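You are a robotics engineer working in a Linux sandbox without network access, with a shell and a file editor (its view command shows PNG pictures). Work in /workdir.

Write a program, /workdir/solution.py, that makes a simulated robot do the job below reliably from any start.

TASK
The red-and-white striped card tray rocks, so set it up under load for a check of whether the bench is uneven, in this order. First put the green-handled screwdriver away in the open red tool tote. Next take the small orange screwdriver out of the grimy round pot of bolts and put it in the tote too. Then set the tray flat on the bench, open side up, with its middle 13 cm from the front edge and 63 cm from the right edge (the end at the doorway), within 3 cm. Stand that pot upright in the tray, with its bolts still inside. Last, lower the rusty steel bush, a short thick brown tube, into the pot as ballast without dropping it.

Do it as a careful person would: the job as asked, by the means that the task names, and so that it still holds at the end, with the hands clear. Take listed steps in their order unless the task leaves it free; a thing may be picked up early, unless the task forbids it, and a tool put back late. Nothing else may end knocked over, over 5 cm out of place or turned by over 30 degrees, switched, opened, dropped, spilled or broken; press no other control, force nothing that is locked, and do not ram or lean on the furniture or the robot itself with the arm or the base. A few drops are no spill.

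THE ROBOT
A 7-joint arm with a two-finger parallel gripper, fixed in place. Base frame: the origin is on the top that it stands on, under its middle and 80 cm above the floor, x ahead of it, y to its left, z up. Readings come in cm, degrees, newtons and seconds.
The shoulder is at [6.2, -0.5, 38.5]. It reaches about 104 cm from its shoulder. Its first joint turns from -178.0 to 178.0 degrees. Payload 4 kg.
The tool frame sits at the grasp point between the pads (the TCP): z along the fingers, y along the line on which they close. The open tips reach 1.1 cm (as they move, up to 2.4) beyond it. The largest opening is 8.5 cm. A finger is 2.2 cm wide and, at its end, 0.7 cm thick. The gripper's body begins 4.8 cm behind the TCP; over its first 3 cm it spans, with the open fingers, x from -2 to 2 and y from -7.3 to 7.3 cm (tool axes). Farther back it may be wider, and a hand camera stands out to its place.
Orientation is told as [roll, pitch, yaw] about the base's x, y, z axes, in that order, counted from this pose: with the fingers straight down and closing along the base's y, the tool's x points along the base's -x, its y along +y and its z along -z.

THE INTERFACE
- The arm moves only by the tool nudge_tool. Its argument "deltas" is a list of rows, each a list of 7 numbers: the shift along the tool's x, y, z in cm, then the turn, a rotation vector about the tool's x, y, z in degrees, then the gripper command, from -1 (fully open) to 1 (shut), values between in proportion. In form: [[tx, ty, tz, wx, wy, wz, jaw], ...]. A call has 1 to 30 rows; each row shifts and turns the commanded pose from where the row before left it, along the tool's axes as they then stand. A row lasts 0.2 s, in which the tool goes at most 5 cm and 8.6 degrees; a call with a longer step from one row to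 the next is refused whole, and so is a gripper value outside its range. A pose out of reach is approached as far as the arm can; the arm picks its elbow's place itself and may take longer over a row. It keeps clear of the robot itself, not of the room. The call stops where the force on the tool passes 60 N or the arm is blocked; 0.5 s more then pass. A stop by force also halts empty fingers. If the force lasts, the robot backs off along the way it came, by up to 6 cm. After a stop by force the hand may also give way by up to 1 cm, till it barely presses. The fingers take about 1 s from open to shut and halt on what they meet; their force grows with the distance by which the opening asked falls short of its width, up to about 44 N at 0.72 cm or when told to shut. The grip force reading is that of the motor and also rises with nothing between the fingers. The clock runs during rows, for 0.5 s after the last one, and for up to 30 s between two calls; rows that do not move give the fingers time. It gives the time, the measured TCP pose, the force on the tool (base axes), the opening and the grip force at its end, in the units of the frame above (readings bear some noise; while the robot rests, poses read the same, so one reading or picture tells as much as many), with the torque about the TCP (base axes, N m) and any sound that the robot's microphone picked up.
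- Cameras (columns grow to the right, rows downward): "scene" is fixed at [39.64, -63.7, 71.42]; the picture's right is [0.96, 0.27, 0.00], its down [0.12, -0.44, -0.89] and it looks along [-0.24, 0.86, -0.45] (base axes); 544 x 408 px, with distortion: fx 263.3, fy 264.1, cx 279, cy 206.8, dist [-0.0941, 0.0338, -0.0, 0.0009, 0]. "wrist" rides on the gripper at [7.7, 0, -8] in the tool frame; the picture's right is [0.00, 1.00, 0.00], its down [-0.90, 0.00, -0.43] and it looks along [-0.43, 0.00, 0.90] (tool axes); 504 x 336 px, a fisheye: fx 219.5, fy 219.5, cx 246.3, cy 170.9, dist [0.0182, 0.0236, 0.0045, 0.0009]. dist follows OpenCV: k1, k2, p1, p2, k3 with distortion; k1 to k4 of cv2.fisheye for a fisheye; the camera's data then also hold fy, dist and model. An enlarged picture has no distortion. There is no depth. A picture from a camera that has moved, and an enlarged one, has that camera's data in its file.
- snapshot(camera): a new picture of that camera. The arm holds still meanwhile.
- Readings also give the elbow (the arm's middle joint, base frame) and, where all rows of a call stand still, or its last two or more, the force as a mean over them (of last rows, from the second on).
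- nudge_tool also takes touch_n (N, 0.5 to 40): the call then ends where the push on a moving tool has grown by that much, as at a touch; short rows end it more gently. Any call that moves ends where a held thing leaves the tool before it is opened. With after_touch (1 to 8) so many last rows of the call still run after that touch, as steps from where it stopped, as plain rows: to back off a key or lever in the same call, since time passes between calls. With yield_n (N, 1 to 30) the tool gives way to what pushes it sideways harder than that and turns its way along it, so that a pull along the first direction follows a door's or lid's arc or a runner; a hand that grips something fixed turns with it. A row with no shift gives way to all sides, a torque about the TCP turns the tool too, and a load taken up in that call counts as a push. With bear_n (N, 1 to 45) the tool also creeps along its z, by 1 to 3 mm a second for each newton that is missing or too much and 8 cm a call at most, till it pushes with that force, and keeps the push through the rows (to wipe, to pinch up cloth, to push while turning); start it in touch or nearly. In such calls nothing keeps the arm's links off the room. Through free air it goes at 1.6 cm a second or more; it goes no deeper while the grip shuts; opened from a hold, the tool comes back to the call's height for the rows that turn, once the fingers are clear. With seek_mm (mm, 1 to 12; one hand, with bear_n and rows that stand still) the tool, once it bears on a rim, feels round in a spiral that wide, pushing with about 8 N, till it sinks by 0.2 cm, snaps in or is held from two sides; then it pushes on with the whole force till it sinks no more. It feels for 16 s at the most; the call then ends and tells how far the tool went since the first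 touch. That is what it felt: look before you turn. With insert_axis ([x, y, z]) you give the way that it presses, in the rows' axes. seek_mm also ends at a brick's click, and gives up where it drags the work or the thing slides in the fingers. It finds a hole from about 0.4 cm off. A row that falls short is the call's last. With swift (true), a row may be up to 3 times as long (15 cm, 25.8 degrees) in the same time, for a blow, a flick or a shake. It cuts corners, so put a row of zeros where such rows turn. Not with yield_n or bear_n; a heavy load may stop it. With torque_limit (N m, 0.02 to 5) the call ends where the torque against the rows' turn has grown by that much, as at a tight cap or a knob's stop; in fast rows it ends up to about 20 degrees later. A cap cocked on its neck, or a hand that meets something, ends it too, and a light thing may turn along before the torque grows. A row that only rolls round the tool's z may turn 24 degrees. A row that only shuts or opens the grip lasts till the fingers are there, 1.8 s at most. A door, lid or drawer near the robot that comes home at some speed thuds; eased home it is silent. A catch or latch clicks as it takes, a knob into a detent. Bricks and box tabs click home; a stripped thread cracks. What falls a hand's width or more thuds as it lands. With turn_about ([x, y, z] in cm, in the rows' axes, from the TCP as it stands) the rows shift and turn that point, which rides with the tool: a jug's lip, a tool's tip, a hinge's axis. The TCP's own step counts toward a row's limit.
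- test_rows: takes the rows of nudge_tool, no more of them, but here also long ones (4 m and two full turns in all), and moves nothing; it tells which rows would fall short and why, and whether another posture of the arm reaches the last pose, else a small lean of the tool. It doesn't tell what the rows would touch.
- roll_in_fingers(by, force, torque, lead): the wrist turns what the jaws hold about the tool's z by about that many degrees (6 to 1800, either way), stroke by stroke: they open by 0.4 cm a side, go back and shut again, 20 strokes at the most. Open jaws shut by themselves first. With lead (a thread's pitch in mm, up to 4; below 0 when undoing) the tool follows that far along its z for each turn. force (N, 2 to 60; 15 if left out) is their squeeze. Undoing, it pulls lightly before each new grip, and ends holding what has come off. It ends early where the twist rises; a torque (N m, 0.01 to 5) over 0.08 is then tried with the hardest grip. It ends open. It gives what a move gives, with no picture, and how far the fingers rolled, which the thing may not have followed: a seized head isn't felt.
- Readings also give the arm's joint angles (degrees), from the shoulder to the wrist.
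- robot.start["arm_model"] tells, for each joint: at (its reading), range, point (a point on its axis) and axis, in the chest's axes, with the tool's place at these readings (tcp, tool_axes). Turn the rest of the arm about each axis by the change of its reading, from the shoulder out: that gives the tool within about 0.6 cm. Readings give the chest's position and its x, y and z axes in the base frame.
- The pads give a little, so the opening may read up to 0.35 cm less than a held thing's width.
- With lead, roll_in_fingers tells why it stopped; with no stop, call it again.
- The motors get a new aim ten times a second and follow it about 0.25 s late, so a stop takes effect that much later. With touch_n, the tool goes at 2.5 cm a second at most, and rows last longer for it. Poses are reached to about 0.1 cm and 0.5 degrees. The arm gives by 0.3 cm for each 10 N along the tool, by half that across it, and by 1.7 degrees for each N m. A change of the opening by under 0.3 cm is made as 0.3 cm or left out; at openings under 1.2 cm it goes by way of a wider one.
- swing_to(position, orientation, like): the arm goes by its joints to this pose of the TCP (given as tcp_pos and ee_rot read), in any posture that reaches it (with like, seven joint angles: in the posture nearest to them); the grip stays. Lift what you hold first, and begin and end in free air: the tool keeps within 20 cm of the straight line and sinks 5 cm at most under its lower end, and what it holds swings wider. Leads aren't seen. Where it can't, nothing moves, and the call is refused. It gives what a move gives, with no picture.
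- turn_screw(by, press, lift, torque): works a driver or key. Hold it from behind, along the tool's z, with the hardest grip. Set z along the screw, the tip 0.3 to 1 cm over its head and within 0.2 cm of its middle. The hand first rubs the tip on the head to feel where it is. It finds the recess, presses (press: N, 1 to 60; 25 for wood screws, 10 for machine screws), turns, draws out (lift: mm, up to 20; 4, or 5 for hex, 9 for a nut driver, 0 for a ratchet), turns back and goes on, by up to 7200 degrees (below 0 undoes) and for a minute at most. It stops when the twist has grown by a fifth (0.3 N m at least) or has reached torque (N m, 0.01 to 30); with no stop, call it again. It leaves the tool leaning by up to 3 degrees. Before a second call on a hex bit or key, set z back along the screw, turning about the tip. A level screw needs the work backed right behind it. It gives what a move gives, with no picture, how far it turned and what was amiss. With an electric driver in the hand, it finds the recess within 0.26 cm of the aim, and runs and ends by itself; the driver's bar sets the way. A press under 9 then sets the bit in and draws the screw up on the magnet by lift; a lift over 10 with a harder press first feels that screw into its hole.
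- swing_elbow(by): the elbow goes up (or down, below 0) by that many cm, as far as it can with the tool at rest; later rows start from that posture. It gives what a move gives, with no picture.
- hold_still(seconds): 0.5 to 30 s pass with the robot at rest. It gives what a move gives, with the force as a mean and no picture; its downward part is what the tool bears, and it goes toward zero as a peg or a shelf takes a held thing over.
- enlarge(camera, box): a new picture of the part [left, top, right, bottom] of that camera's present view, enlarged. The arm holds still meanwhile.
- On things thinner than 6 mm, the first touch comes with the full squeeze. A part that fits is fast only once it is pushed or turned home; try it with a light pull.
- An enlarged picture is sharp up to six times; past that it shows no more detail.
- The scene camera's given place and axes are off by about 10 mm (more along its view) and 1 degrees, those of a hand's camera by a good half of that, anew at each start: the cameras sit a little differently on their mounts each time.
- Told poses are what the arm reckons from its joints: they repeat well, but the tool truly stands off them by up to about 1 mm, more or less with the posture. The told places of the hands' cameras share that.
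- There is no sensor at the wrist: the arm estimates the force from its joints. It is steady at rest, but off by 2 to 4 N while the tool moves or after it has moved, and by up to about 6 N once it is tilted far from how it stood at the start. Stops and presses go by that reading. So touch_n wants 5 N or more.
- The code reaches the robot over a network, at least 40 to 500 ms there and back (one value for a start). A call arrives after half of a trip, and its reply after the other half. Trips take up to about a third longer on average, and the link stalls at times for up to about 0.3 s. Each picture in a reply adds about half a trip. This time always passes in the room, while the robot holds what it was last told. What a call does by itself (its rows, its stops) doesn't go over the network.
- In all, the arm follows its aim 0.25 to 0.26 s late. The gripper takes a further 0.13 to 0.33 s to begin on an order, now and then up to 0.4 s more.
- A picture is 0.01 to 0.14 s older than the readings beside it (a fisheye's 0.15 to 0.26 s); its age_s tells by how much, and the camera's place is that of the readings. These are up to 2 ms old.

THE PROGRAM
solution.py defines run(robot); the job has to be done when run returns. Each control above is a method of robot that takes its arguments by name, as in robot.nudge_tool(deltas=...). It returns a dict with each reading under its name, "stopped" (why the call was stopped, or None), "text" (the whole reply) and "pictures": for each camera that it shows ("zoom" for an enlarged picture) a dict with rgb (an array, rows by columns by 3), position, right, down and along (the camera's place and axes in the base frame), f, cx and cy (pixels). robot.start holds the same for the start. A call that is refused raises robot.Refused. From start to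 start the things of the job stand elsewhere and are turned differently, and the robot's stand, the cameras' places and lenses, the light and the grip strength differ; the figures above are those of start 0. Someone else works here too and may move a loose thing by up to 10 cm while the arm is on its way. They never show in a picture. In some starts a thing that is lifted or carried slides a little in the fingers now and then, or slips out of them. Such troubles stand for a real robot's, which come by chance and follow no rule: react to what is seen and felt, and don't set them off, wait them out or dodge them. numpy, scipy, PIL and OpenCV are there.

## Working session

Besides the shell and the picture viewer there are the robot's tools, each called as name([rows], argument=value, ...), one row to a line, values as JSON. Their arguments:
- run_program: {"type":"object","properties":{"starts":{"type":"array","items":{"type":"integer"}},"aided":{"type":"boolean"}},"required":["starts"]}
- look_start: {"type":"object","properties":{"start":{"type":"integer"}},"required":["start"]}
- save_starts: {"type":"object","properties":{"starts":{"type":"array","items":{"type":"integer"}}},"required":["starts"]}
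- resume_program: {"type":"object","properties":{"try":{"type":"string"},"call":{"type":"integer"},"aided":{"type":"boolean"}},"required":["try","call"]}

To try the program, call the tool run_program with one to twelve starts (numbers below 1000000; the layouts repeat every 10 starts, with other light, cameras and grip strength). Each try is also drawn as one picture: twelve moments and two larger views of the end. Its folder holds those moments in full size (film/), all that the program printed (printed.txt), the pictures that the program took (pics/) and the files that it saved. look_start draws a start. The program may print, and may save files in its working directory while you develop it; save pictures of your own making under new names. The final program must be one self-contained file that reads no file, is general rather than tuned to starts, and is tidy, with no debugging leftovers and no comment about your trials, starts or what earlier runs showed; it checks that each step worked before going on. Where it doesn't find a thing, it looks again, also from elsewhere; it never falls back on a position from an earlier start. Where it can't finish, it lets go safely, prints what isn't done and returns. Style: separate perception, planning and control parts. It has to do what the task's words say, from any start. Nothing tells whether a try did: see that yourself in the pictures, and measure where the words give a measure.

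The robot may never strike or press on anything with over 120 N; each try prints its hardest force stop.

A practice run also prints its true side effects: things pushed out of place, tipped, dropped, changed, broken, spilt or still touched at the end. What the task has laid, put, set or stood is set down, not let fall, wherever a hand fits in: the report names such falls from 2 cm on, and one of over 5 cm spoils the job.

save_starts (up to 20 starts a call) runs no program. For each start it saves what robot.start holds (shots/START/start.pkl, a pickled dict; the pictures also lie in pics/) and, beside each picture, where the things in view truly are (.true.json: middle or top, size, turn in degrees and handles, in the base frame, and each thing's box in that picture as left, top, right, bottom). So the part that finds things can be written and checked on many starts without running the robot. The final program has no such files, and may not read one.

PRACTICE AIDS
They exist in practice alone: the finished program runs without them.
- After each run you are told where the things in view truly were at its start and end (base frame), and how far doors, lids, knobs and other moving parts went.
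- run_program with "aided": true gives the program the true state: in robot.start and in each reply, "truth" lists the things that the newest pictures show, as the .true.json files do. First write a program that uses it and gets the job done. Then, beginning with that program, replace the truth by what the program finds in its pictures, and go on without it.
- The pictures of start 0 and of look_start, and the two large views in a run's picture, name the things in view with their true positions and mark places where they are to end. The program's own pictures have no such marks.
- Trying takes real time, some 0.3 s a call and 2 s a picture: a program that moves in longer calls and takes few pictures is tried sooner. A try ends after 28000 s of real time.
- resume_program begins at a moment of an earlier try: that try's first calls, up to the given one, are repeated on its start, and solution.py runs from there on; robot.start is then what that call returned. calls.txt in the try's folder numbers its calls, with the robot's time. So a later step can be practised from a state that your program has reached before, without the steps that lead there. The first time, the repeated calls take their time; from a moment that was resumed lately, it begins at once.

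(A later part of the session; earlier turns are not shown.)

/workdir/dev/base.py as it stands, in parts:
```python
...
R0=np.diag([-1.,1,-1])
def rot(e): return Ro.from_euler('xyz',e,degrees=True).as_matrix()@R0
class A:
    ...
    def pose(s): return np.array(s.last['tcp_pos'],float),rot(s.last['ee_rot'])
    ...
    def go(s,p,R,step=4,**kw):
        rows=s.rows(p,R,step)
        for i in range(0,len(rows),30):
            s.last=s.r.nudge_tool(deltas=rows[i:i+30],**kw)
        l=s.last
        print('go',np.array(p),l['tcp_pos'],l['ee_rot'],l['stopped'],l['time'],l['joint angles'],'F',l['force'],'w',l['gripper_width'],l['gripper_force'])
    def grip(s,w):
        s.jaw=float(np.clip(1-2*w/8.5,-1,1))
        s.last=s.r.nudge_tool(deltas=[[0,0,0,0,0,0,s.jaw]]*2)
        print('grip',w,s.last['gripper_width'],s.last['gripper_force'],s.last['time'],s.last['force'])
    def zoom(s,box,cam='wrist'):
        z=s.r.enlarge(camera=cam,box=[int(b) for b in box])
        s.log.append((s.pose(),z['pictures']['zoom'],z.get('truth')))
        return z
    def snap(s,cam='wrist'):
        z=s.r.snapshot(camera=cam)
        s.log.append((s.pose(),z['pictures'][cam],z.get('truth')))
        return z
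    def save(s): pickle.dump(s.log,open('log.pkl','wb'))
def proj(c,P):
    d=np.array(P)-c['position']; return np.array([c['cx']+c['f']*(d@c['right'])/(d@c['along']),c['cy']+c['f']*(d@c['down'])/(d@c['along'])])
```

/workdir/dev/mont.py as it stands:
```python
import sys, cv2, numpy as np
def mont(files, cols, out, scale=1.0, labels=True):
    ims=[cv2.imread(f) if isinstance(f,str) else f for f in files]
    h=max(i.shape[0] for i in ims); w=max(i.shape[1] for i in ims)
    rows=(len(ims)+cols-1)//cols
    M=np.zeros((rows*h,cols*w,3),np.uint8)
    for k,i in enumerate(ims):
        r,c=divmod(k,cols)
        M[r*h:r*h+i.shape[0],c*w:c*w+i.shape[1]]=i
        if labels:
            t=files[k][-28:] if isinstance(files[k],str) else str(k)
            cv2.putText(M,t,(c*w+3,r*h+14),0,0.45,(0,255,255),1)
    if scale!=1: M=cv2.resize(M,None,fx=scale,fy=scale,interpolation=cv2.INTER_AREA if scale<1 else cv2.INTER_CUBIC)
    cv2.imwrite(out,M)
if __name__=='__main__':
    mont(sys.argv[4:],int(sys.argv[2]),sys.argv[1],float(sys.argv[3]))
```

```bash
cd /workdir; d=$(ls -d runs/*|tail -1); ls $d $d/pics; cut -c1-900 $d/printed.txt; python3 dev/mont.py view/a.png 3 1 $(ls $d/pics/*zoom*.png | head -6);  python3 dev/mont.py view/b.png 2 1 $(ls $d/pics/*zoom*.png | tail -4)
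```

```text
runs/003_start3:
calls.txt
film
film.png
log.pkl
pics
printed.txt
solution.py

runs/003_start3/pics:
000_scene.json
000_scene.png
000_wrist.json
000_wrist.png
002_zoom.json
002_zoom.png
005_zoom.json
005_zoom.png
006_wrist.json
006_wrist.png
008_zoom.json
008_zoom.png
009_wrist.json
009_wrist.png
011_zoom.json
011_zoom.png
012_wrist.json
012_wrist.png
015_zoom.json
015_zoom.png
016_wrist.json
016_wrist.png
018_zoom.json
018_zoom.png
025_zoom.json
025_zoom.png
026_wrist.json
026_wrist.png
028_zoom.json
028_zoom.png
029_wrist.json
029_wrist.png
033_zoom.json
033_zoom.png
034_wrist.json
034_wrist.png
036_zoom.json
036_zoom.png
037_wrist.json
037_wrist.png
go [42. 10. 36.] [41.97, 9.99, 36.02] [0.2, -0.1, 0.1] None 1.6 [2.6, 12.5, -15.5, 101.8, 3.5, 66.1, 161.0] F [-3.2, 0.7, -1.1] w 8.51 0.1
go [42. 10. 36.] [41.98, 10.02, 35.97] [0.0, 0.1, 84.2] None 5.1 [-24.0, 72.0, -123.6, 100.8, 63.1, 117.4, 175.2] F [-2.1, -0.7, -1.1] w 8.51 0.1
grip 4 4.03 0.0 7.3 [-1.3, -0.4, -0.1]
grip 2.5 2.55 0.1 9.1 [-1.3, -0.5, -0.1]
grip 0 0.0 27.3 11.0 [-1.3, -0.3, -0.1]
go [42. 10. 36.] [41.98, 9.93, 36.06] [-0.1, -0.1, -0.1] None 14.2 [-34.9, 51.9, -102.2, 100.6, 50.5, 93.0, 109.0] F [-1.7, 0.4, 1.4] w 0.0 27.1
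grip 8.5 8.51 0.1 16.8 [-1.6, 0.3, 1.3]
{'stopped': None, 'text': 'would fall short: row 1 (row 1: joint 7 at its end (1 is at the shoulder); short by 6.9 cm and 0.0 degrees; no clear posture reaches the last pose from here; it does with the tool turned by [0.0, -30.0, 0.0] degrees about the base axes)', 'would fall short': 'row 1 (row 1: joint 7 at its end (1 is at the shoulder); short by 6.9 cm and 0.0 degrees; no clear posture reaches the last pose from here; it does with the tool turned by [0.0, -30.0, 0.0] degrees about the base axes)', 'truth': [{'name': 'green screwdriver', 'centre': [29.9, 5.8, 2.5], 'size': [20.1, 2.4, 2.8], 'yaw': 90.0, 'tilt': 4, 'foot_top_z': [0.4, 4.5]}, {'name': 'open red tool tote', 'centre': [88.0, 1.0, 9.0], 'size': [41.2, 20.0, 18.0], 'yaw': 0.0, 'tilt': 0, 'foot_top_z': [0.0, 18.0]}, {'name': 'small orange screwdriver', 'centre': [59.1, -5.0, 3.1], 'size': [1.6, 1.6, 10.0], 'yaw': 15.0, 'til
{'stopped': None, 'text': 'would fall short: row 1, 2 (row 1: joint 4 at its end (1 is at the shoulder); short by 8.8 cm and 0.0 degrees; no clear posture reaches the last pose from here; it does with the tool turned by [21.0, -21.0, 0.0] degrees about the base axes)', 'would fall short': 'row 1, 2 (row 1: joint 4 at its end (1 is at the shoulder); short by 8.8 cm and 0.0 degrees; no clear posture reaches the last pose from here; it does with the tool turned by [21.0, -21.0, 0.0] degrees about the base axes)', 'truth': [{'name': 'green screwdriver', 'centre': [29.9, 5.8, 2.5], 'size': [20.1, 2.4, 2.8], 'yaw': 90.0, 'tilt': 4, 'foot_top_z': [0.4, 4.5]}, {'name': 'open red tool tote', 'centre': [88.0, 1.0, 9.0], 'size': [41.2, 20.0, 18.0], 'yaw': 0.0, 'tilt': 0, 'foot_top_z': [0.0, 18.0]}, {'name': 'small orange screwdriver', 'centre': [59.1, -5.0, 3.1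], 'size': [1.6, 1.6, 10.0], 'yaw': 15
{'stopped': None, 'text': 'every row is in reach', 'every row is in reach': '', 'truth': [{'name': 'green screwdriver', 'centre': [29.9, 5.8, 2.5], 'size': [20.1, 2.4, 2.8], 'yaw': 90.0, 'tilt': 4, 'foot_top_z': [0.4, 4.5]}, {'name': 'open red tool tote', 'centre': [88.0, 1.0, 9.0], 'size': [41.2, 20.0, 18.0], 'yaw': 0.0, 'tilt': 0, 'foot_top_z': [0.0, 18.0]}, {'name': 'small orange screwdriver', 'centre': [59.1, -5.0, 3.1], 'size': [1.6, 1.6, 10.0], 'yaw': 15.0, 'tilt': 58, 'foot_top_z': [-0.5, 6.7]}, {'name': 'striped card tray', 'centre': [29.9, -4.2, 1.1], 'size': [18.8, 10.8, 2.1], 'yaw': 90.0, 'tilt': 0, 'foot_top_z': [0.0, 2.1]}, {'name': 'bench front strip', 'top': [47.0, 1.0, 0.0], 'size': [116.0, 25.0], 'yaw': 0.0}, {'name': 'grimy bolt pot', 'centre': [59.0, -5.0, 3.3], 'size': [10.2, 10.2, 6.6], 'yaw': 0.0, 'tilt': 0, 'foot_top_z': [0.0, 6.6]}, {'name': 'striped card tray', '
go [ 62 -22  30] [59.06, -17.53, 30.74] [17.5, -16.9, 17.1] None 20.2 [-49.7, 93.1, -138.8, 72.2, 91.6, 117.5, 175.3] F [-1.4, -1.2, 0.3] w 8.51 0.0
go [ 66 -30  22] [59.04, -17.46, 30.81] [17.7, -16.9, 17.0] None 21.4 [-49.7, 93.1, -138.8, 72.2, 91.5, 117.5, 175.2] F [-1.9, -1.3, -0.2] w 8.51 0.0
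go [ 62 -22  30] [59.02, -17.64, 30.75] [17.7, -16.9, 17.0] None 22.7 [-49.8, 93.1, -138.8, 71.9, 91.5, 117.4, 175.5] F [-1.7, -0.2, -0.3] w 8.51 0.0
go [70  5 36] [70.09, 5.01, 36.1] [0.0, -14.4, -0.3] None 24.7 [-21.2, 70.0, -105.4, 61.3, 89.2, 102.1, 137.7] F [-2.1, -0.5, 1.0] w 8.51 0.1
go [82 -6 30] [82.06, -6.02, 30.01] [0.1, -25.4, 0.1] None 26.9 [-26.4, 78.0, -103.1, 51.2, 99.5, 84.7, 154.8] F [-1.3, -0.8, 0.8] w 8.51 0.1
```

View /workdir/view/a.png

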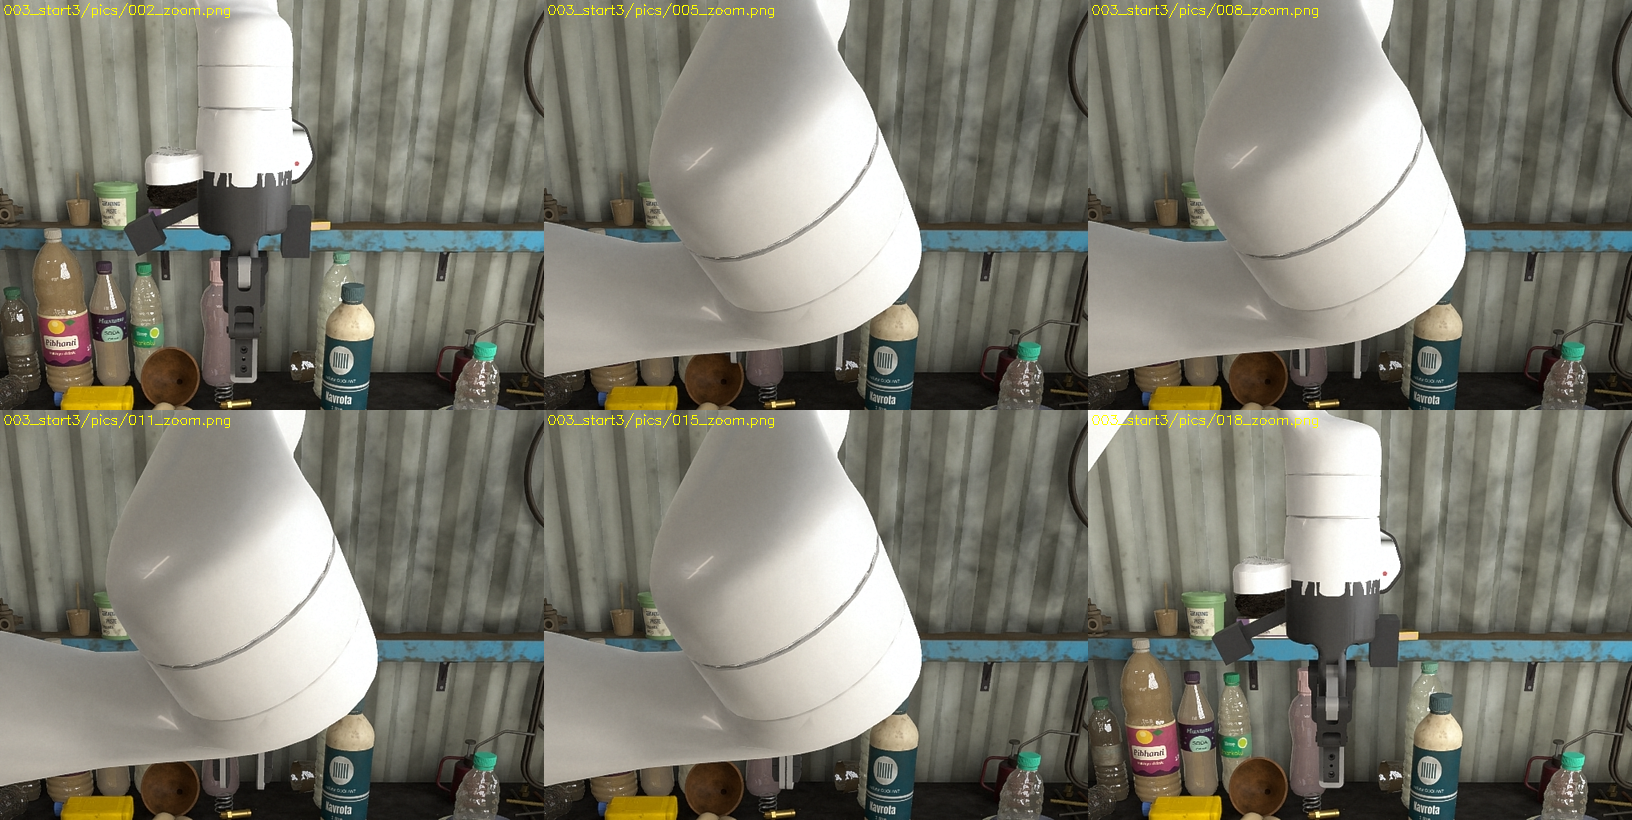

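View /workdir/view/b.png

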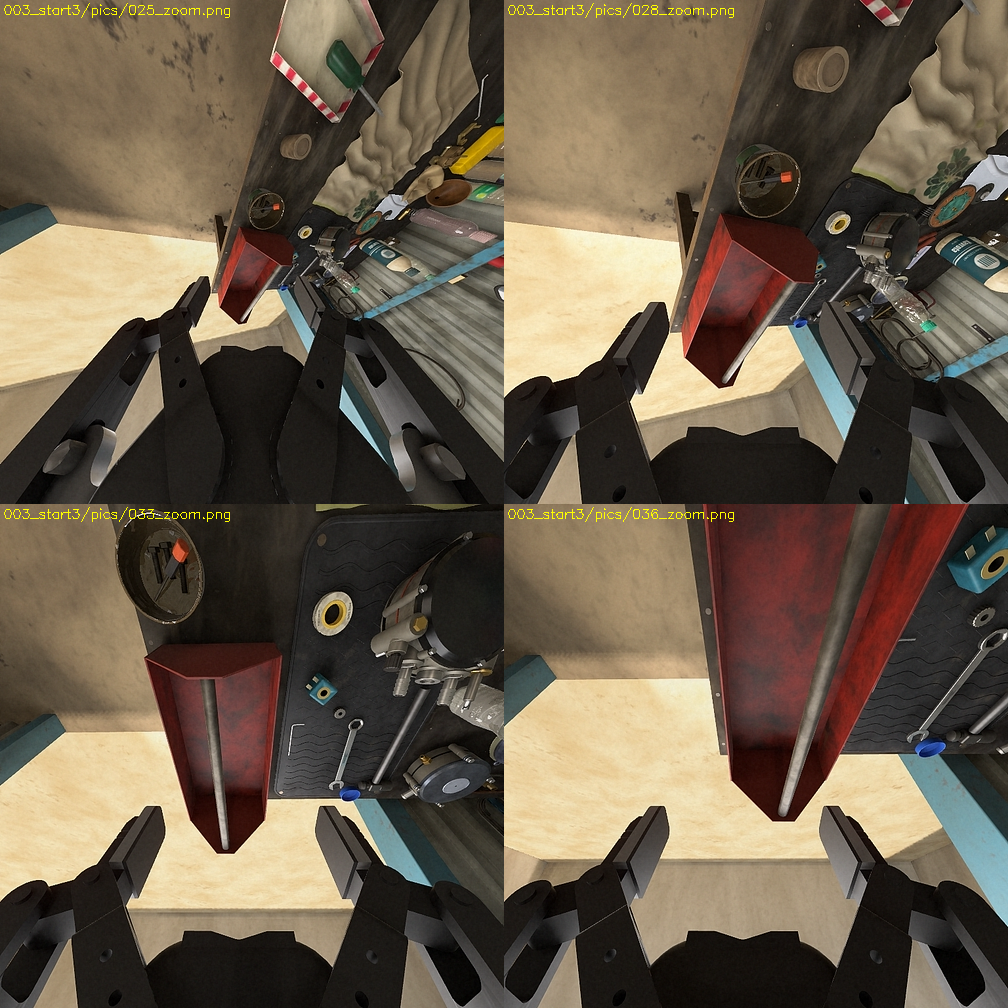

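```bash
cd /workdir; cat >> dev/base.py <<'E'
class Kin:
    def __init__(s,st):
        m=st['arm_model']; s.at=np.array(m['at']); s.pt=np.array(m['point'])+st['chest position']; s.ax=np.array(m['axis']); s.ax/=np.linalg.norm(s.ax,axis=1)[:,None]
        s.tcp=np.array(m['tcp'])+st['chest position']; s.R=np.array(m['tool_axes']).T; s.rng=np.array(m['range'])
    def fk(s,q,jac=False):
        R=np.eye(3); t=np.zeros(3); P=[];Ax=[]
        for i in range(7):
            P.append(R@s.pt[i]+t); Ax.append(R@s.ax[i])
            Ri=Ro.from_rotvec(s.ax[i]*np.radians(q[i]-s.at[i])).as_matrix()
            t=t+R@(s.pt[i]-Ri@s.pt[i]); R=R@Ri
        p=R@s.tcp+t
        if jac: return p,R@s.R,np.array(P),np.array(Ax)
        return p,R@s.R
    def ik(s,p,R):
        p=np.array(p,float)
        w=p-31*R[:,2]
        az=np.degrees(np.arctan2(w[1],w[0]-6))
        q=np.array([az,30,0,80,0,60,0.])
        _,R1=s.fk(q); M=R1.T@R
        q[6]=-np.degrees(np.arctan2(M[1,0]-M[0,1],M[0,0]+M[1,1]))
        for it in range(60):
            a,B,P,Ax=s.fk(q,True)
            e=np.r_[p-a,30*Ro.from_matrix(R@B.T).as_rotvec()]
            if np.linalg.norm(e)<0.01: break
            J=np.c_[np.cross(Ax,a-P),30*Ax].T; J[:,2]=0
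            d=J.T@np.linalg.solve(J@J.T+2*np.eye(6),e)
            q+=np.degrees(d)*min(1,0.4/np.abs(d).max())
        q=(q+180)%360-180
        return q,np.linalg.norm(e)
def eul(R): return Ro.from_matrix(R@R0).as_euler('xyz',degrees=True)
def swing(a,k,p,R):
    q,e=k.ik(p,R)
    try:
        a.last=a.r.swing_to(position=[float(x) for x in p],orientation=[float(x) for x in eul(R)],like=[float(x) for x in q])
    except a.r.Refused as ex: print('refused',ex)
    l=a.last
    print('swing',np.array(p),q,round(e,2),l['tcp_pos'],l['ee_rot'],l['stopped'],l['time'],l['joint angles'])
def lean(yaw,az,t):
    ax=np.array([np.sin(np.radians(az)),-np.cos(np.radians(az)),0])
    return Ro.from_rotvec(ax*np.radians(t)).as_matrix()@rot([0,0,yaw])
E
cat dev/base.py > solution.py; cat >> solution.py <<'E'
def run(robot):
    a=A(robot); k=Kin(robot.start)
    c=robot.start['pictures']['scene']
    P=np.array([42,0,30.])
    d=P+[0,0,8]-c['position']; d/=np.linalg.norm(d)
    t=np.degrees(np.arcsin(-d[2])); print(d,t)
    u=proj(c,P+[0,0,9])
    box=[u[0]-80,max(0,u[1]-80),u[0]+80,max(0,u[1]-80)+160]
    swing(a,k,P,lean(180,-90,t)); a.zoom(box,'scene')
    a.go(P,lean(90,-90,t)); a.zoom(box,'scene'); a.snap()
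    for w in (4,2.5,0):
        a.grip(w); a.zoom(box,'scene'); a.snap()
    a.grip(8.5)
    a.go(P,lean(180,-90,t));
    a.go(P,lean(-90,-90,t)); a.zoom(box,'scene')
    swing(a,k,[66,-20,32],lean(180,20,50)); a.zoom([84,0,420,336]); a.snap()
    a.go([70,0,36],lean(180,0,40)); a.zoom([84,0,420,336]); a.snap()
    a.go([85,-22,20],lean(-130,50,55)); a.zoom([84,0,420,336]); a.snap()
    a.go([85,-6,30],lean(180,0,40)); a.zoom([84,0,420,336]); a.snap()
    a.save()
E
```

```text
(no output)
```

run_program(starts=[3])

```text
start 3: the program ran to its end; ended at 44 s after 30 calls; force stops 0; side effects: none; picture: runs/004_start3/film.png
truly, at the start (base frame, cm): green screwdriver middle [29.9, 5.8, 2.5], turned 90.0 degrees; open red tool tote middle [88.0, 1.0, 9.0], turned 0.0 degrees; small orange screwdriver middle [59.1, -5.0, 3.1], turned 15.0 degrees; striped card tray middle [29.9, -4.2, 1.1], turned 90.0 degrees; bench front strip top [47.0, 1.0, 0.0], turned 0.0 degrees; grimy bolt pot middle [59.0, -5.0, 3.3], turned 0.0 degrees; striped card tray top [29.9, -4.2, 0.2], turned 90.0 degrees; rusty steel bush middle [43.6, -3.7, 3.3], turned 136.0 degrees; black knurled idle screw middle [68.0, 25.7, 11.2], turned -102.0 degrees; black-lidded gas reducer middle [66.7, 33.3, 5.8], turned -102.0 degrees; floral cloth middle [32.2, 31.8, 0.4], its own corners [[11.6, 13.4, 0.1], [53.0, 14.9, 0.1], [53.0, 49.3, 0.1], [10.6, 47.7, 0.1]], 84% lying open
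truly, at the end (base frame, cm): green screwdriver middle [29.9, 5.8, 2.5], turned 90.0 degrees; open red tool tote middle [88.0, 1.0, 9.0], turned 0.0 degrees; small orange screwdriver middle [59.1, -5.0, 3.1], turned 15.0 degrees; striped card tray middle [29.9, -4.2, 1.1], turned 90.0 degrees; bench front strip top [47.0, 1.0, 0.0], turned 0.0 degrees; grimy bolt pot middle [59.0, -5.0, 3.3], turned 0.0 degrees; striped card tray top [29.9, -4.2, 0.2], turned 90.0 degrees; rusty steel bush middle [43.6, -3.7, 3.3], turned 136.0 degrees; hex key middle [88.1, 17.5, 0.7], turned 2.0 degrees; teal solenoid coil middle [75.2, 19.5, 2.5], turned -35.0 degrees; dark bolt middle [59.1, -3.3, 1.2], turned -3.0 degrees; black knurled idle screw middle [68.0, 25.7, 11.2], turned -102.0 degrees; knurled coil nut middle [81.0, 25.5, 1.2], turned 0.0 degrees; thread tape spool middle [64.0, 19.5, 1.3], turned 10.0 degrees
[ 0.04  0.94 -0.34] 19.62197821909343
swing [42.  0. 30.] [ 15.89  17.66   0.   110.47  22.05  59.38 -28.47] 0.0 [42.02, -0.03, 30.02] [19.6, 0.1, 179.8] None 9.1 [17.3, 17.6, 1.9, 110.5, 21.4, 59.2, -27.9]
go [42.  0. 30.] [41.98, -0.07, 29.93] [0.0, 19.4, 90.0] None 12.3 [30.8, 17.8, 19.3, 111.1, 15.7, 57.2, -111.3] F [-1.7, -1.2, -0.5] w 8.51 0.0
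grip 4 4.03 0.0 14.8 [-1.1, -0.7, 0.0]
grip 2.5 2.55 0.1 16.6 [-1.1, -0.7, 0.1]
grip 0 0.0 27.6 18.6 [-1.1, -0.7, 0.0]
grip 8.5 8.51 0.1 21.3 [-1.2, -0.6, 0.0]
go [42.  0. 30.] [42.02, 0.0, 30.12] [19.7, -0.1, 179.9] None 24.3 [17.4, 17.6, 1.9, 110.3, 21.4, 59.5, -27.8] F [-3.0, 0.8, -0.1] w 8.51 0.1
go [42.  0. 30.] [42.0, -0.01, 30.01] [-0.3, -19.9, -89.7] None 27.3 [4.5, 18.7, -14.9, 109.9, 26.9, 61.7, 56.4] F [-1.8, -1.9, -1.1] w 8.51 0.1
swing [ 66 -20  32] [-36.8   34.57   0.    97.99 -73.52  41.95  92.81] 0.0 [66.02, -20.04, 31.99] [-22.0, 45.9, 170.6] None 33.4 [-37.5, 34.6, -1.0, 97.9, -72.7, 41.4, 92.2]
go [70  0 36] [69.93, 0.02, 36.14] [-0.2, 40.3, 179.7] None 35.8 [20.1, 25.9, 28.9, 99.0, -39.7, 21.2, 34.3] F [-3.0, -2.4, -0.3] w 8.51 0.0
go [ 85 -22  20] [84.42, -21.18, 20.44] [-0.1, 54.5, -131.8] None 40.0 [-33.3, 89.2, -13.0, 2.8, -41.3, 81.6, 86.2] F [-1.6, -2.6, 0.4] w 8.51 0.1
go [85 -6 30] [84.99, -5.98, 29.89] [0.0, 39.9, -180.0] None 44.0 [8.7, 49.5, 30.5, 68.6, -50.6, 33.0, 39.5] F [-3.9, -0.7, 1.5] w 8.51 0.1
```

```bash
cd /workdir; d=$(ls -d runs/*|tail -1); cut -c1-300 $d/printed.txt; python3 dev/mont.py view/a.png 3 1 $(ls $d/pics/*zoom*.png | head -6);  python3 dev/mont.py view/b.png 2 1 $(ls $d/pics/*zoom*.png | tail -4)
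```

```text
[ 0.04  0.94 -0.34] 19.62197821909343
swing [42.  0. 30.] [ 15.89  17.66   0.   110.47  22.05  59.38 -28.47] 0.0 [42.02, -0.03, 30.02] [19.6, 0.1, 179.8] None 9.1 [17.3, 17.6, 1.9, 110.5, 21.4, 59.2, -27.9]
go [42.  0. 30.] [41.98, -0.07, 29.93] [0.0, 19.4, 90.0] None 12.3 [30.8, 17.8, 19.3, 111.1, 15.7, 57.2, -111.3] F [-1.7, -1.2, -0.5] w 8.51 0.0
grip 4 4.03 0.0 14.8 [-1.1, -0.7, 0.0]
grip 2.5 2.55 0.1 16.6 [-1.1, -0.7, 0.1]
grip 0 0.0 27.6 18.6 [-1.1, -0.7, 0.0]
grip 8.5 8.51 0.1 21.3 [-1.2, -0.6, 0.0]
go [42.  0. 30.] [42.02, 0.0, 30.12] [19.7, -0.1, 179.9] None 24.3 [17.4, 17.6, 1.9, 110.3, 21.4, 59.5, -27.8] F [-3.0, 0.8, -0.1] w 8.51 0.1
go [42.  0. 30.] [42.0, -0.01, 30.01] [-0.3, -19.9, -89.7] None 27.3 [4.5, 18.7, -14.9, 109.9, 26.9, 61.7, 56.4] F [-1.8, -1.9, -1.1] w 8.51 0.1
swing [ 66 -20  32] [-36.8   34.57   0.    97.99 -73.52  41.95  92.81] 0.0 [66.02, -20.04, 31.99] [-22.0, 45.9, 170.6] None 33.4 [-37.5, 34.6, -1.0, 97.9, -72.7, 41.4, 92.2]
go [70  0 36] [69.93, 0.02, 36.14] [-0.2, 40.3, 179.7] None 35.8 [20.1, 25.9, 28.9, 99.0, -39.7, 21.2, 34.3] F [-3.0, -2.4, -0.3] w 8.51 0.0
go [ 85 -22  20] [84.42, -21.18, 20.44] [-0.1, 54.5, -131.8] None 40.0 [-33.3, 89.2, -13.0, 2.8, -41.3, 81.6, 86.2] F [-1.6, -2.6, 0.4] w 8.51 0.1
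go [85 -6 30] [84.99, -5.98, 29.89] [0.0, 39.9, -180.0] None 44.0 [8.7, 49.5, 30.5, 68.6, -50.6, 33.0, 39.5] F [-3.9, -0.7, 1.5] w 8.51 0.1
```

View /workdir/view/a.png

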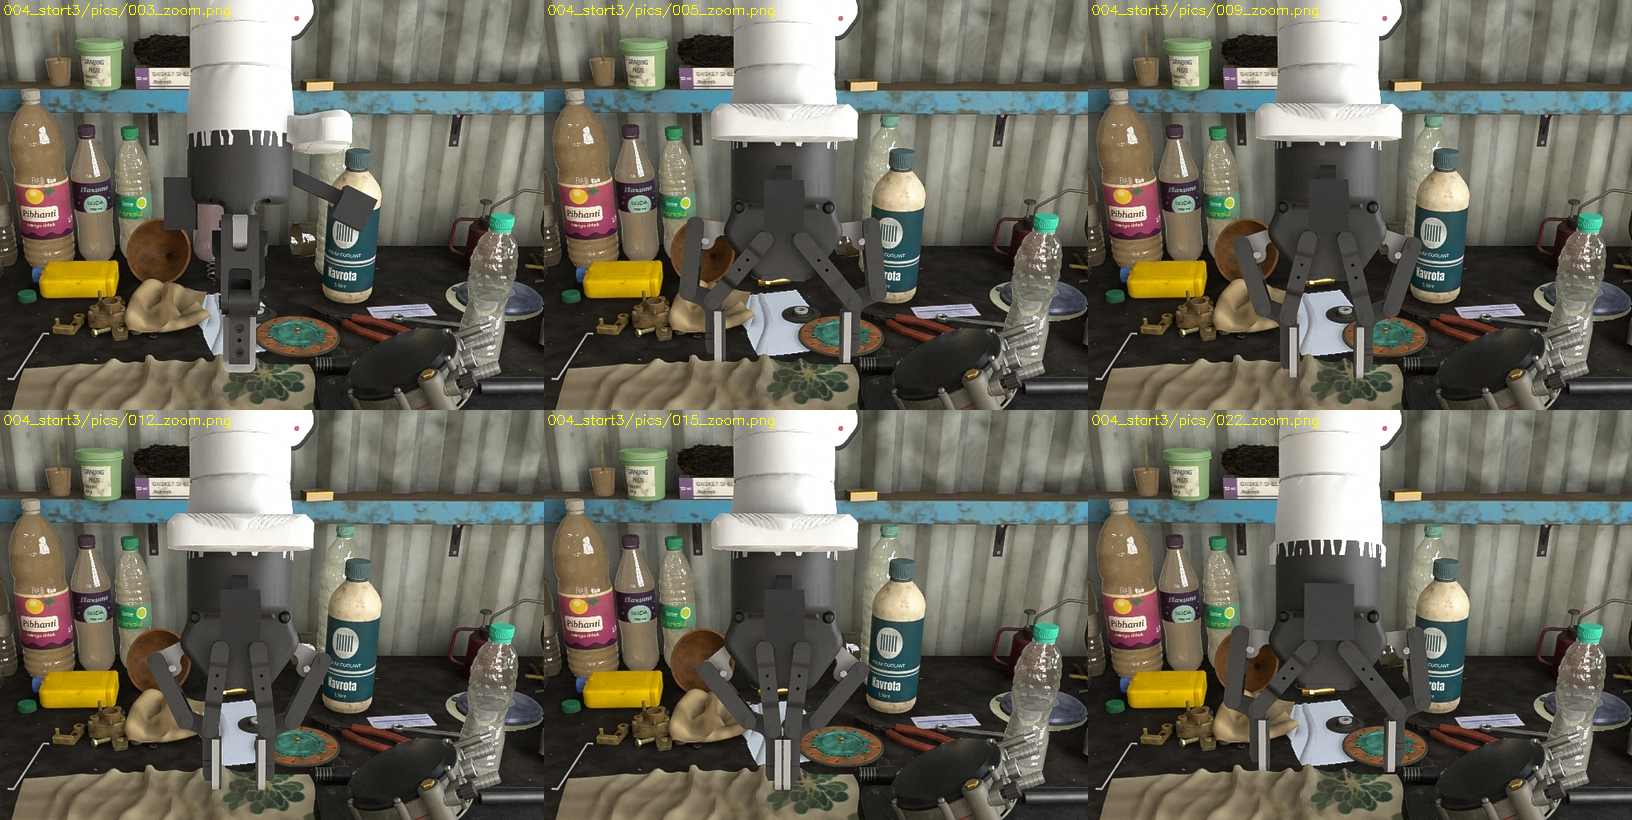

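View /workdir/view/b.png

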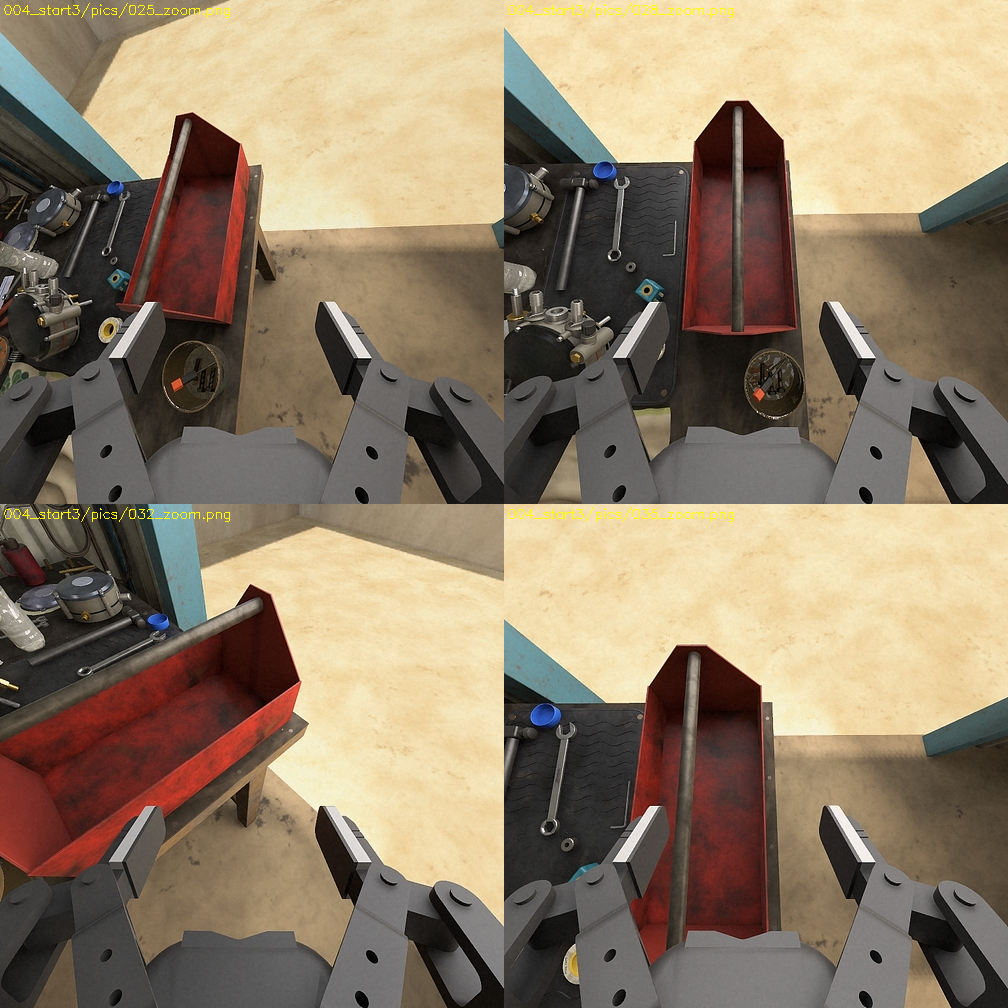

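```bash
cd /workdir; cat > dev/m1.py <<'E'
import sys; sys.path.insert(0,'dev')
from base import *
import cv2
from mont import mont
L=pickle.load(open('runs/004_start3/log.pkl','rb'))
Z=[l for l in L if 'model' not in l[1]]
out=[]
for idx,axis in ((0,0),(1,1),(3,1),(4,1)):
    (p,R),c,_=Z[idx]
    s=22
    u,v=np.meshgrid((np.arange(22*s)-11*s)/s,(np.arange(30*s)-26*s)/s)
    P=p+u[...,None]*R[:,axis]+v[...,None]*R[:,2]
    d=P-c['position']; x=c['cx']+c['f']*(d@c['right'])/(d@c['along']); y=c['cy']+c['f']*(d@c['down'])/(d@c['along'])
    im=cv2.remap(c['rgb'][...,::-1].copy(),x.astype('f4'),y.astype('f4'),cv2.INTER_CUBIC)
    im=(255*(im/255.)**0.7).astype('u1')
    for k in range(-10,11,2):
        cv2.line(im,((k+11)*s,0),((k+11)*s,30*s),(0,255,255) if k==0 else (255,128,0),1); cv2.putText(im,str(k),((k+11)*s,30*s-3),0,.4,(0,255,255))
    for k in range(-26,4,2):
        cv2.line(im,(0,(k+26)*s),(22*s,(k+26)*s),(0,255,255) if k==0 else (255,128,0),1); cv2.putText(im,str(k),(0,(k+26)*s),0,.4,(0,255,255))
    out.append(im)
mont(out,4,'view/a.png')
# tote
def tri(obs):
    A=np.zeros((3,3));b=np.zeros(3)
    for i,(x,y) in obs:
        c=Z[6+i][1]; d=c['along']+(x-c['cx'])/c['f']*c['right']+(y-c['cy'])/c['f']*c['down']; d/=np.linalg.norm(d)
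        M=np.eye(3)-np.outer(d,d); A+=M; b+=M@c['position']
    return np.linalg.solve(A,b)
print('far front shoulder',tri([(0,(241,144)),(1,(783-504,141)),(2,(300,682-504)),(3,(762-504,686-504))]))
print('far top front',tri([(0,(190,113)),(1,(748-504,101)),(2,(270,594-504)),(3,(702-504,646-504))]))
print('far top back',tri([(0,(176,116)),(1,(727-504,101)),(2,(250,585-504)),(3,(676-504,646-504))]))
print('near front shoulder',tri([(0,(231,323)),(1,(797-504,328)),(2,(33,877-504))]))
print('bar far end',tri([(0,(188,122)),(1,(738-504,109)),(2,(260,603-504)),(3,(693-504,655-504))]))
print('bench corner',tri([(0,(261,166)),(1,(789-504,161)),(2,(309,725-504)),(3,(772-504,703-504))]))
E
python3 dev/m1.py
```

```text
far front shoulder [108.    -8.97   8.65]
far top front [107.9   -0.62  17.79]
far top back [107.98   3.01  17.7 ]
near front shoulder [68.08 -9.93  7.24]
bar far end [108.11   1.09  16.01]
bench corner [110.16 -12.15  -0.59]
```

View /workdir/view/a.png

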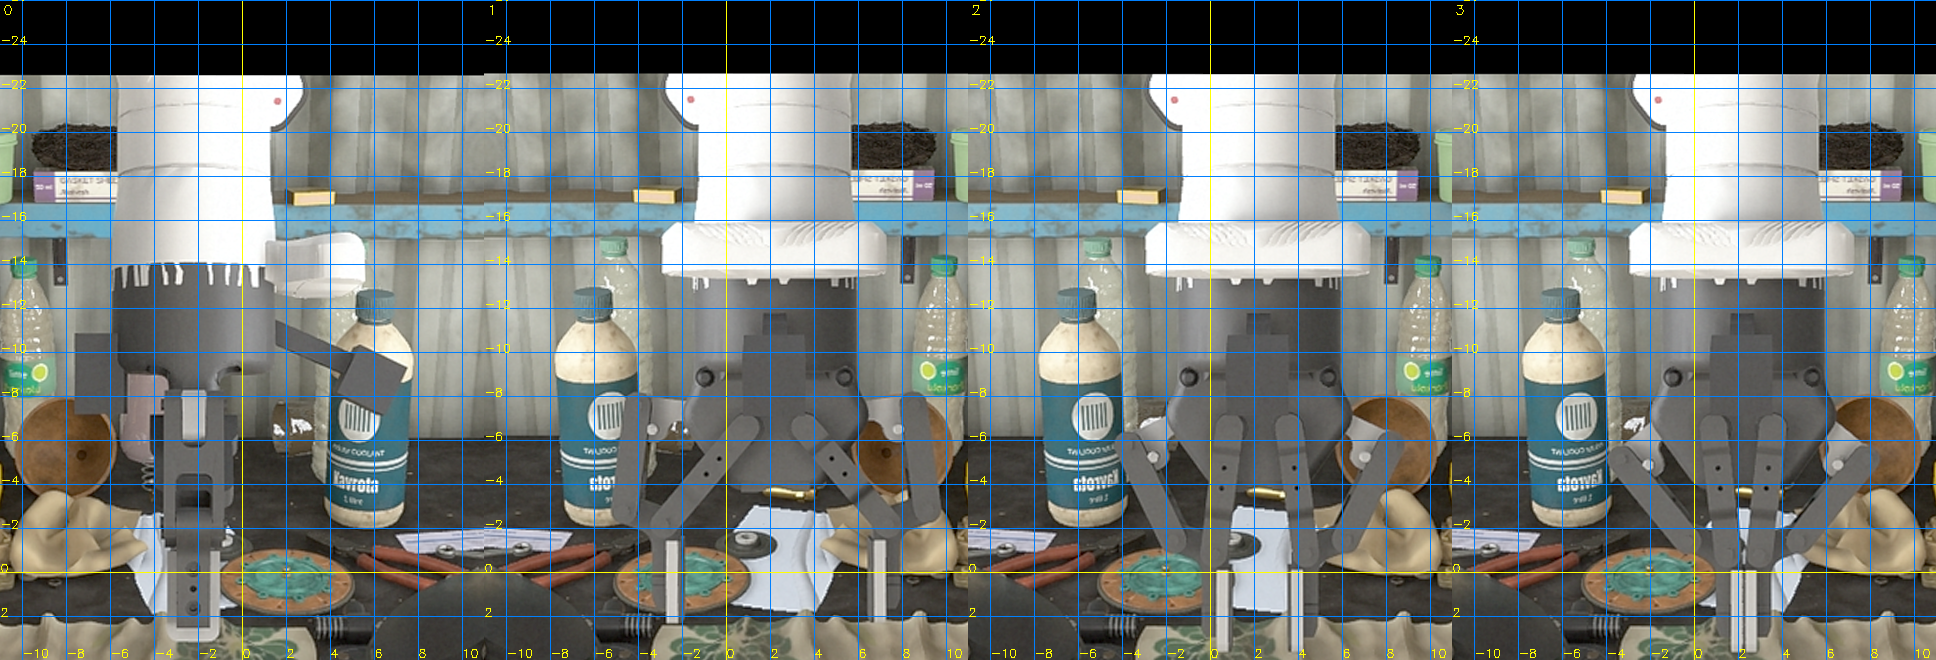

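```bash
cd /workdir; cat >> dev/base.py <<'E'
def truth(rep,name,key='centre'):
    for t in rep['truth']:
        if t['name']==name and key in t: return t
def goj(a,k,p,R,**kw):
    p0,Ra=a.pose(); p=np.array(p,float)
    q0,_=k.ik(p0,Ra); q1,e=k.ik(p,R)
    if e>0.1: print('UNREACH',p,e)
    n=int(max(1,np.ceil(np.linalg.norm(p-p0)/4),np.ceil(np.abs(q1-q0).sum()/4)))
    Rs=[k.fk(q0+(q1-q0)*i/n)[1] for i in range(n+1)]; Rs[0]=Ra; Rs[-1]=R
    ang=np.r_[0,np.cumsum([np.degrees(Ro.from_matrix(Rs[i].T@Rs[i+1]).magnitude()) for i in range(n)])]
    m=int(max(1,np.ceil(np.linalg.norm(p-p0)/4),np.ceil(ang[-1]/7)))
    Rs=[k.fk(q0+(q1-q0)*i/m)[1] for i in range(m+1)]; Rs[0]=Ra; Rs[-1]=R
    rows=[[float(x) for x in [*(Rs[i].T@(p-p0)/m),*Ro.from_matrix(Rs[i].T@Rs[i+1]).as_rotvec(degrees=True),a.jaw]] for i in range(m)]
    for i in range(0,m,30): a.last=a.r.nudge_tool(deltas=rows[i:i+30],**kw)
    l=a.last
    print('goj',np.array(p),l['tcp_pos'],l['ee_rot'],l['stopped'],l['time'],l['joint angles'],'F',l['force'],'w',l['gripper_width'],l['gripper_force'])
CAM=np.array([7.7,0,-8.1])
def look_pose(T,dist,R,off=12):
    d=np.array([-np.sin(np.radians(off)),0,np.cos(np.radians(off))])
    return np.array(T)-R@(CAM+dist*d),R
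def shoot(a,half,off=12):
    a.last=a.r.hold_still(seconds=0.5)
    cy=170.9-219.5*np.radians(25.5-off); h=219.5*np.radians(half)
    return a.zoom([246-h,max(0,cy-h),246+h,max(0,cy-h)+2*h])
E
cat dev/base.py > solution.py; cat >> solution.py <<'E'
def run(robot):
    a=A(robot); k=Kin(robot.start)
    st=robot.start
    tote=np.array(truth(st,'open red tool tote')['centre'])
    az=np.degrees(np.arctan2(tote[1],tote[0])); d=np.array([np.cos(np.radians(az)),np.sin(np.radians(az)),0])
    p0=np.array(st['tcp_pos']); az0=np.degrees(np.arctan2(p0[1],p0[0]-6))
    swing(a,k,[6+48*np.cos(np.radians(az0)),48*np.sin(np.radians(az0)),48],lean(az0+180,az0,25)); a.snap(); shoot(a,40,20)
    tc=tote*[1,1,0]
    for T,dist,laz,t,spin in [(42*d,48,0,10,180),(50*d,46,90,20,-90),(50*d,46,-90,20,90),(tc,52,-30,38,140),(tc,52,30,38,220)]:
        goj(a,k,*look_pose(T,dist,lean(az+spin,az+laz,t))); z=shoot(a,33)
    for name,dist,half,views in [('grimy bolt pot',27,17,[(0,0,105),(-75,20,180)]),('rusty steel bush',27,17,[(0,0,180),(90,20,-90)]),('striped card tray',30,27,[(0,0,-90),(0,0,180)])]:
        T=truth(st,name)
        if T is None: continue
        T=np.array(T['centre'])
        for laz,t,spin in views:
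            p,R=look_pose(T,dist,lean(az+spin,az+laz,t))
            p[2]=max(p[2],22)
            goj(a,k,p,R); shoot(a,half)
    a.save()
E
```

```text
(no output)
```

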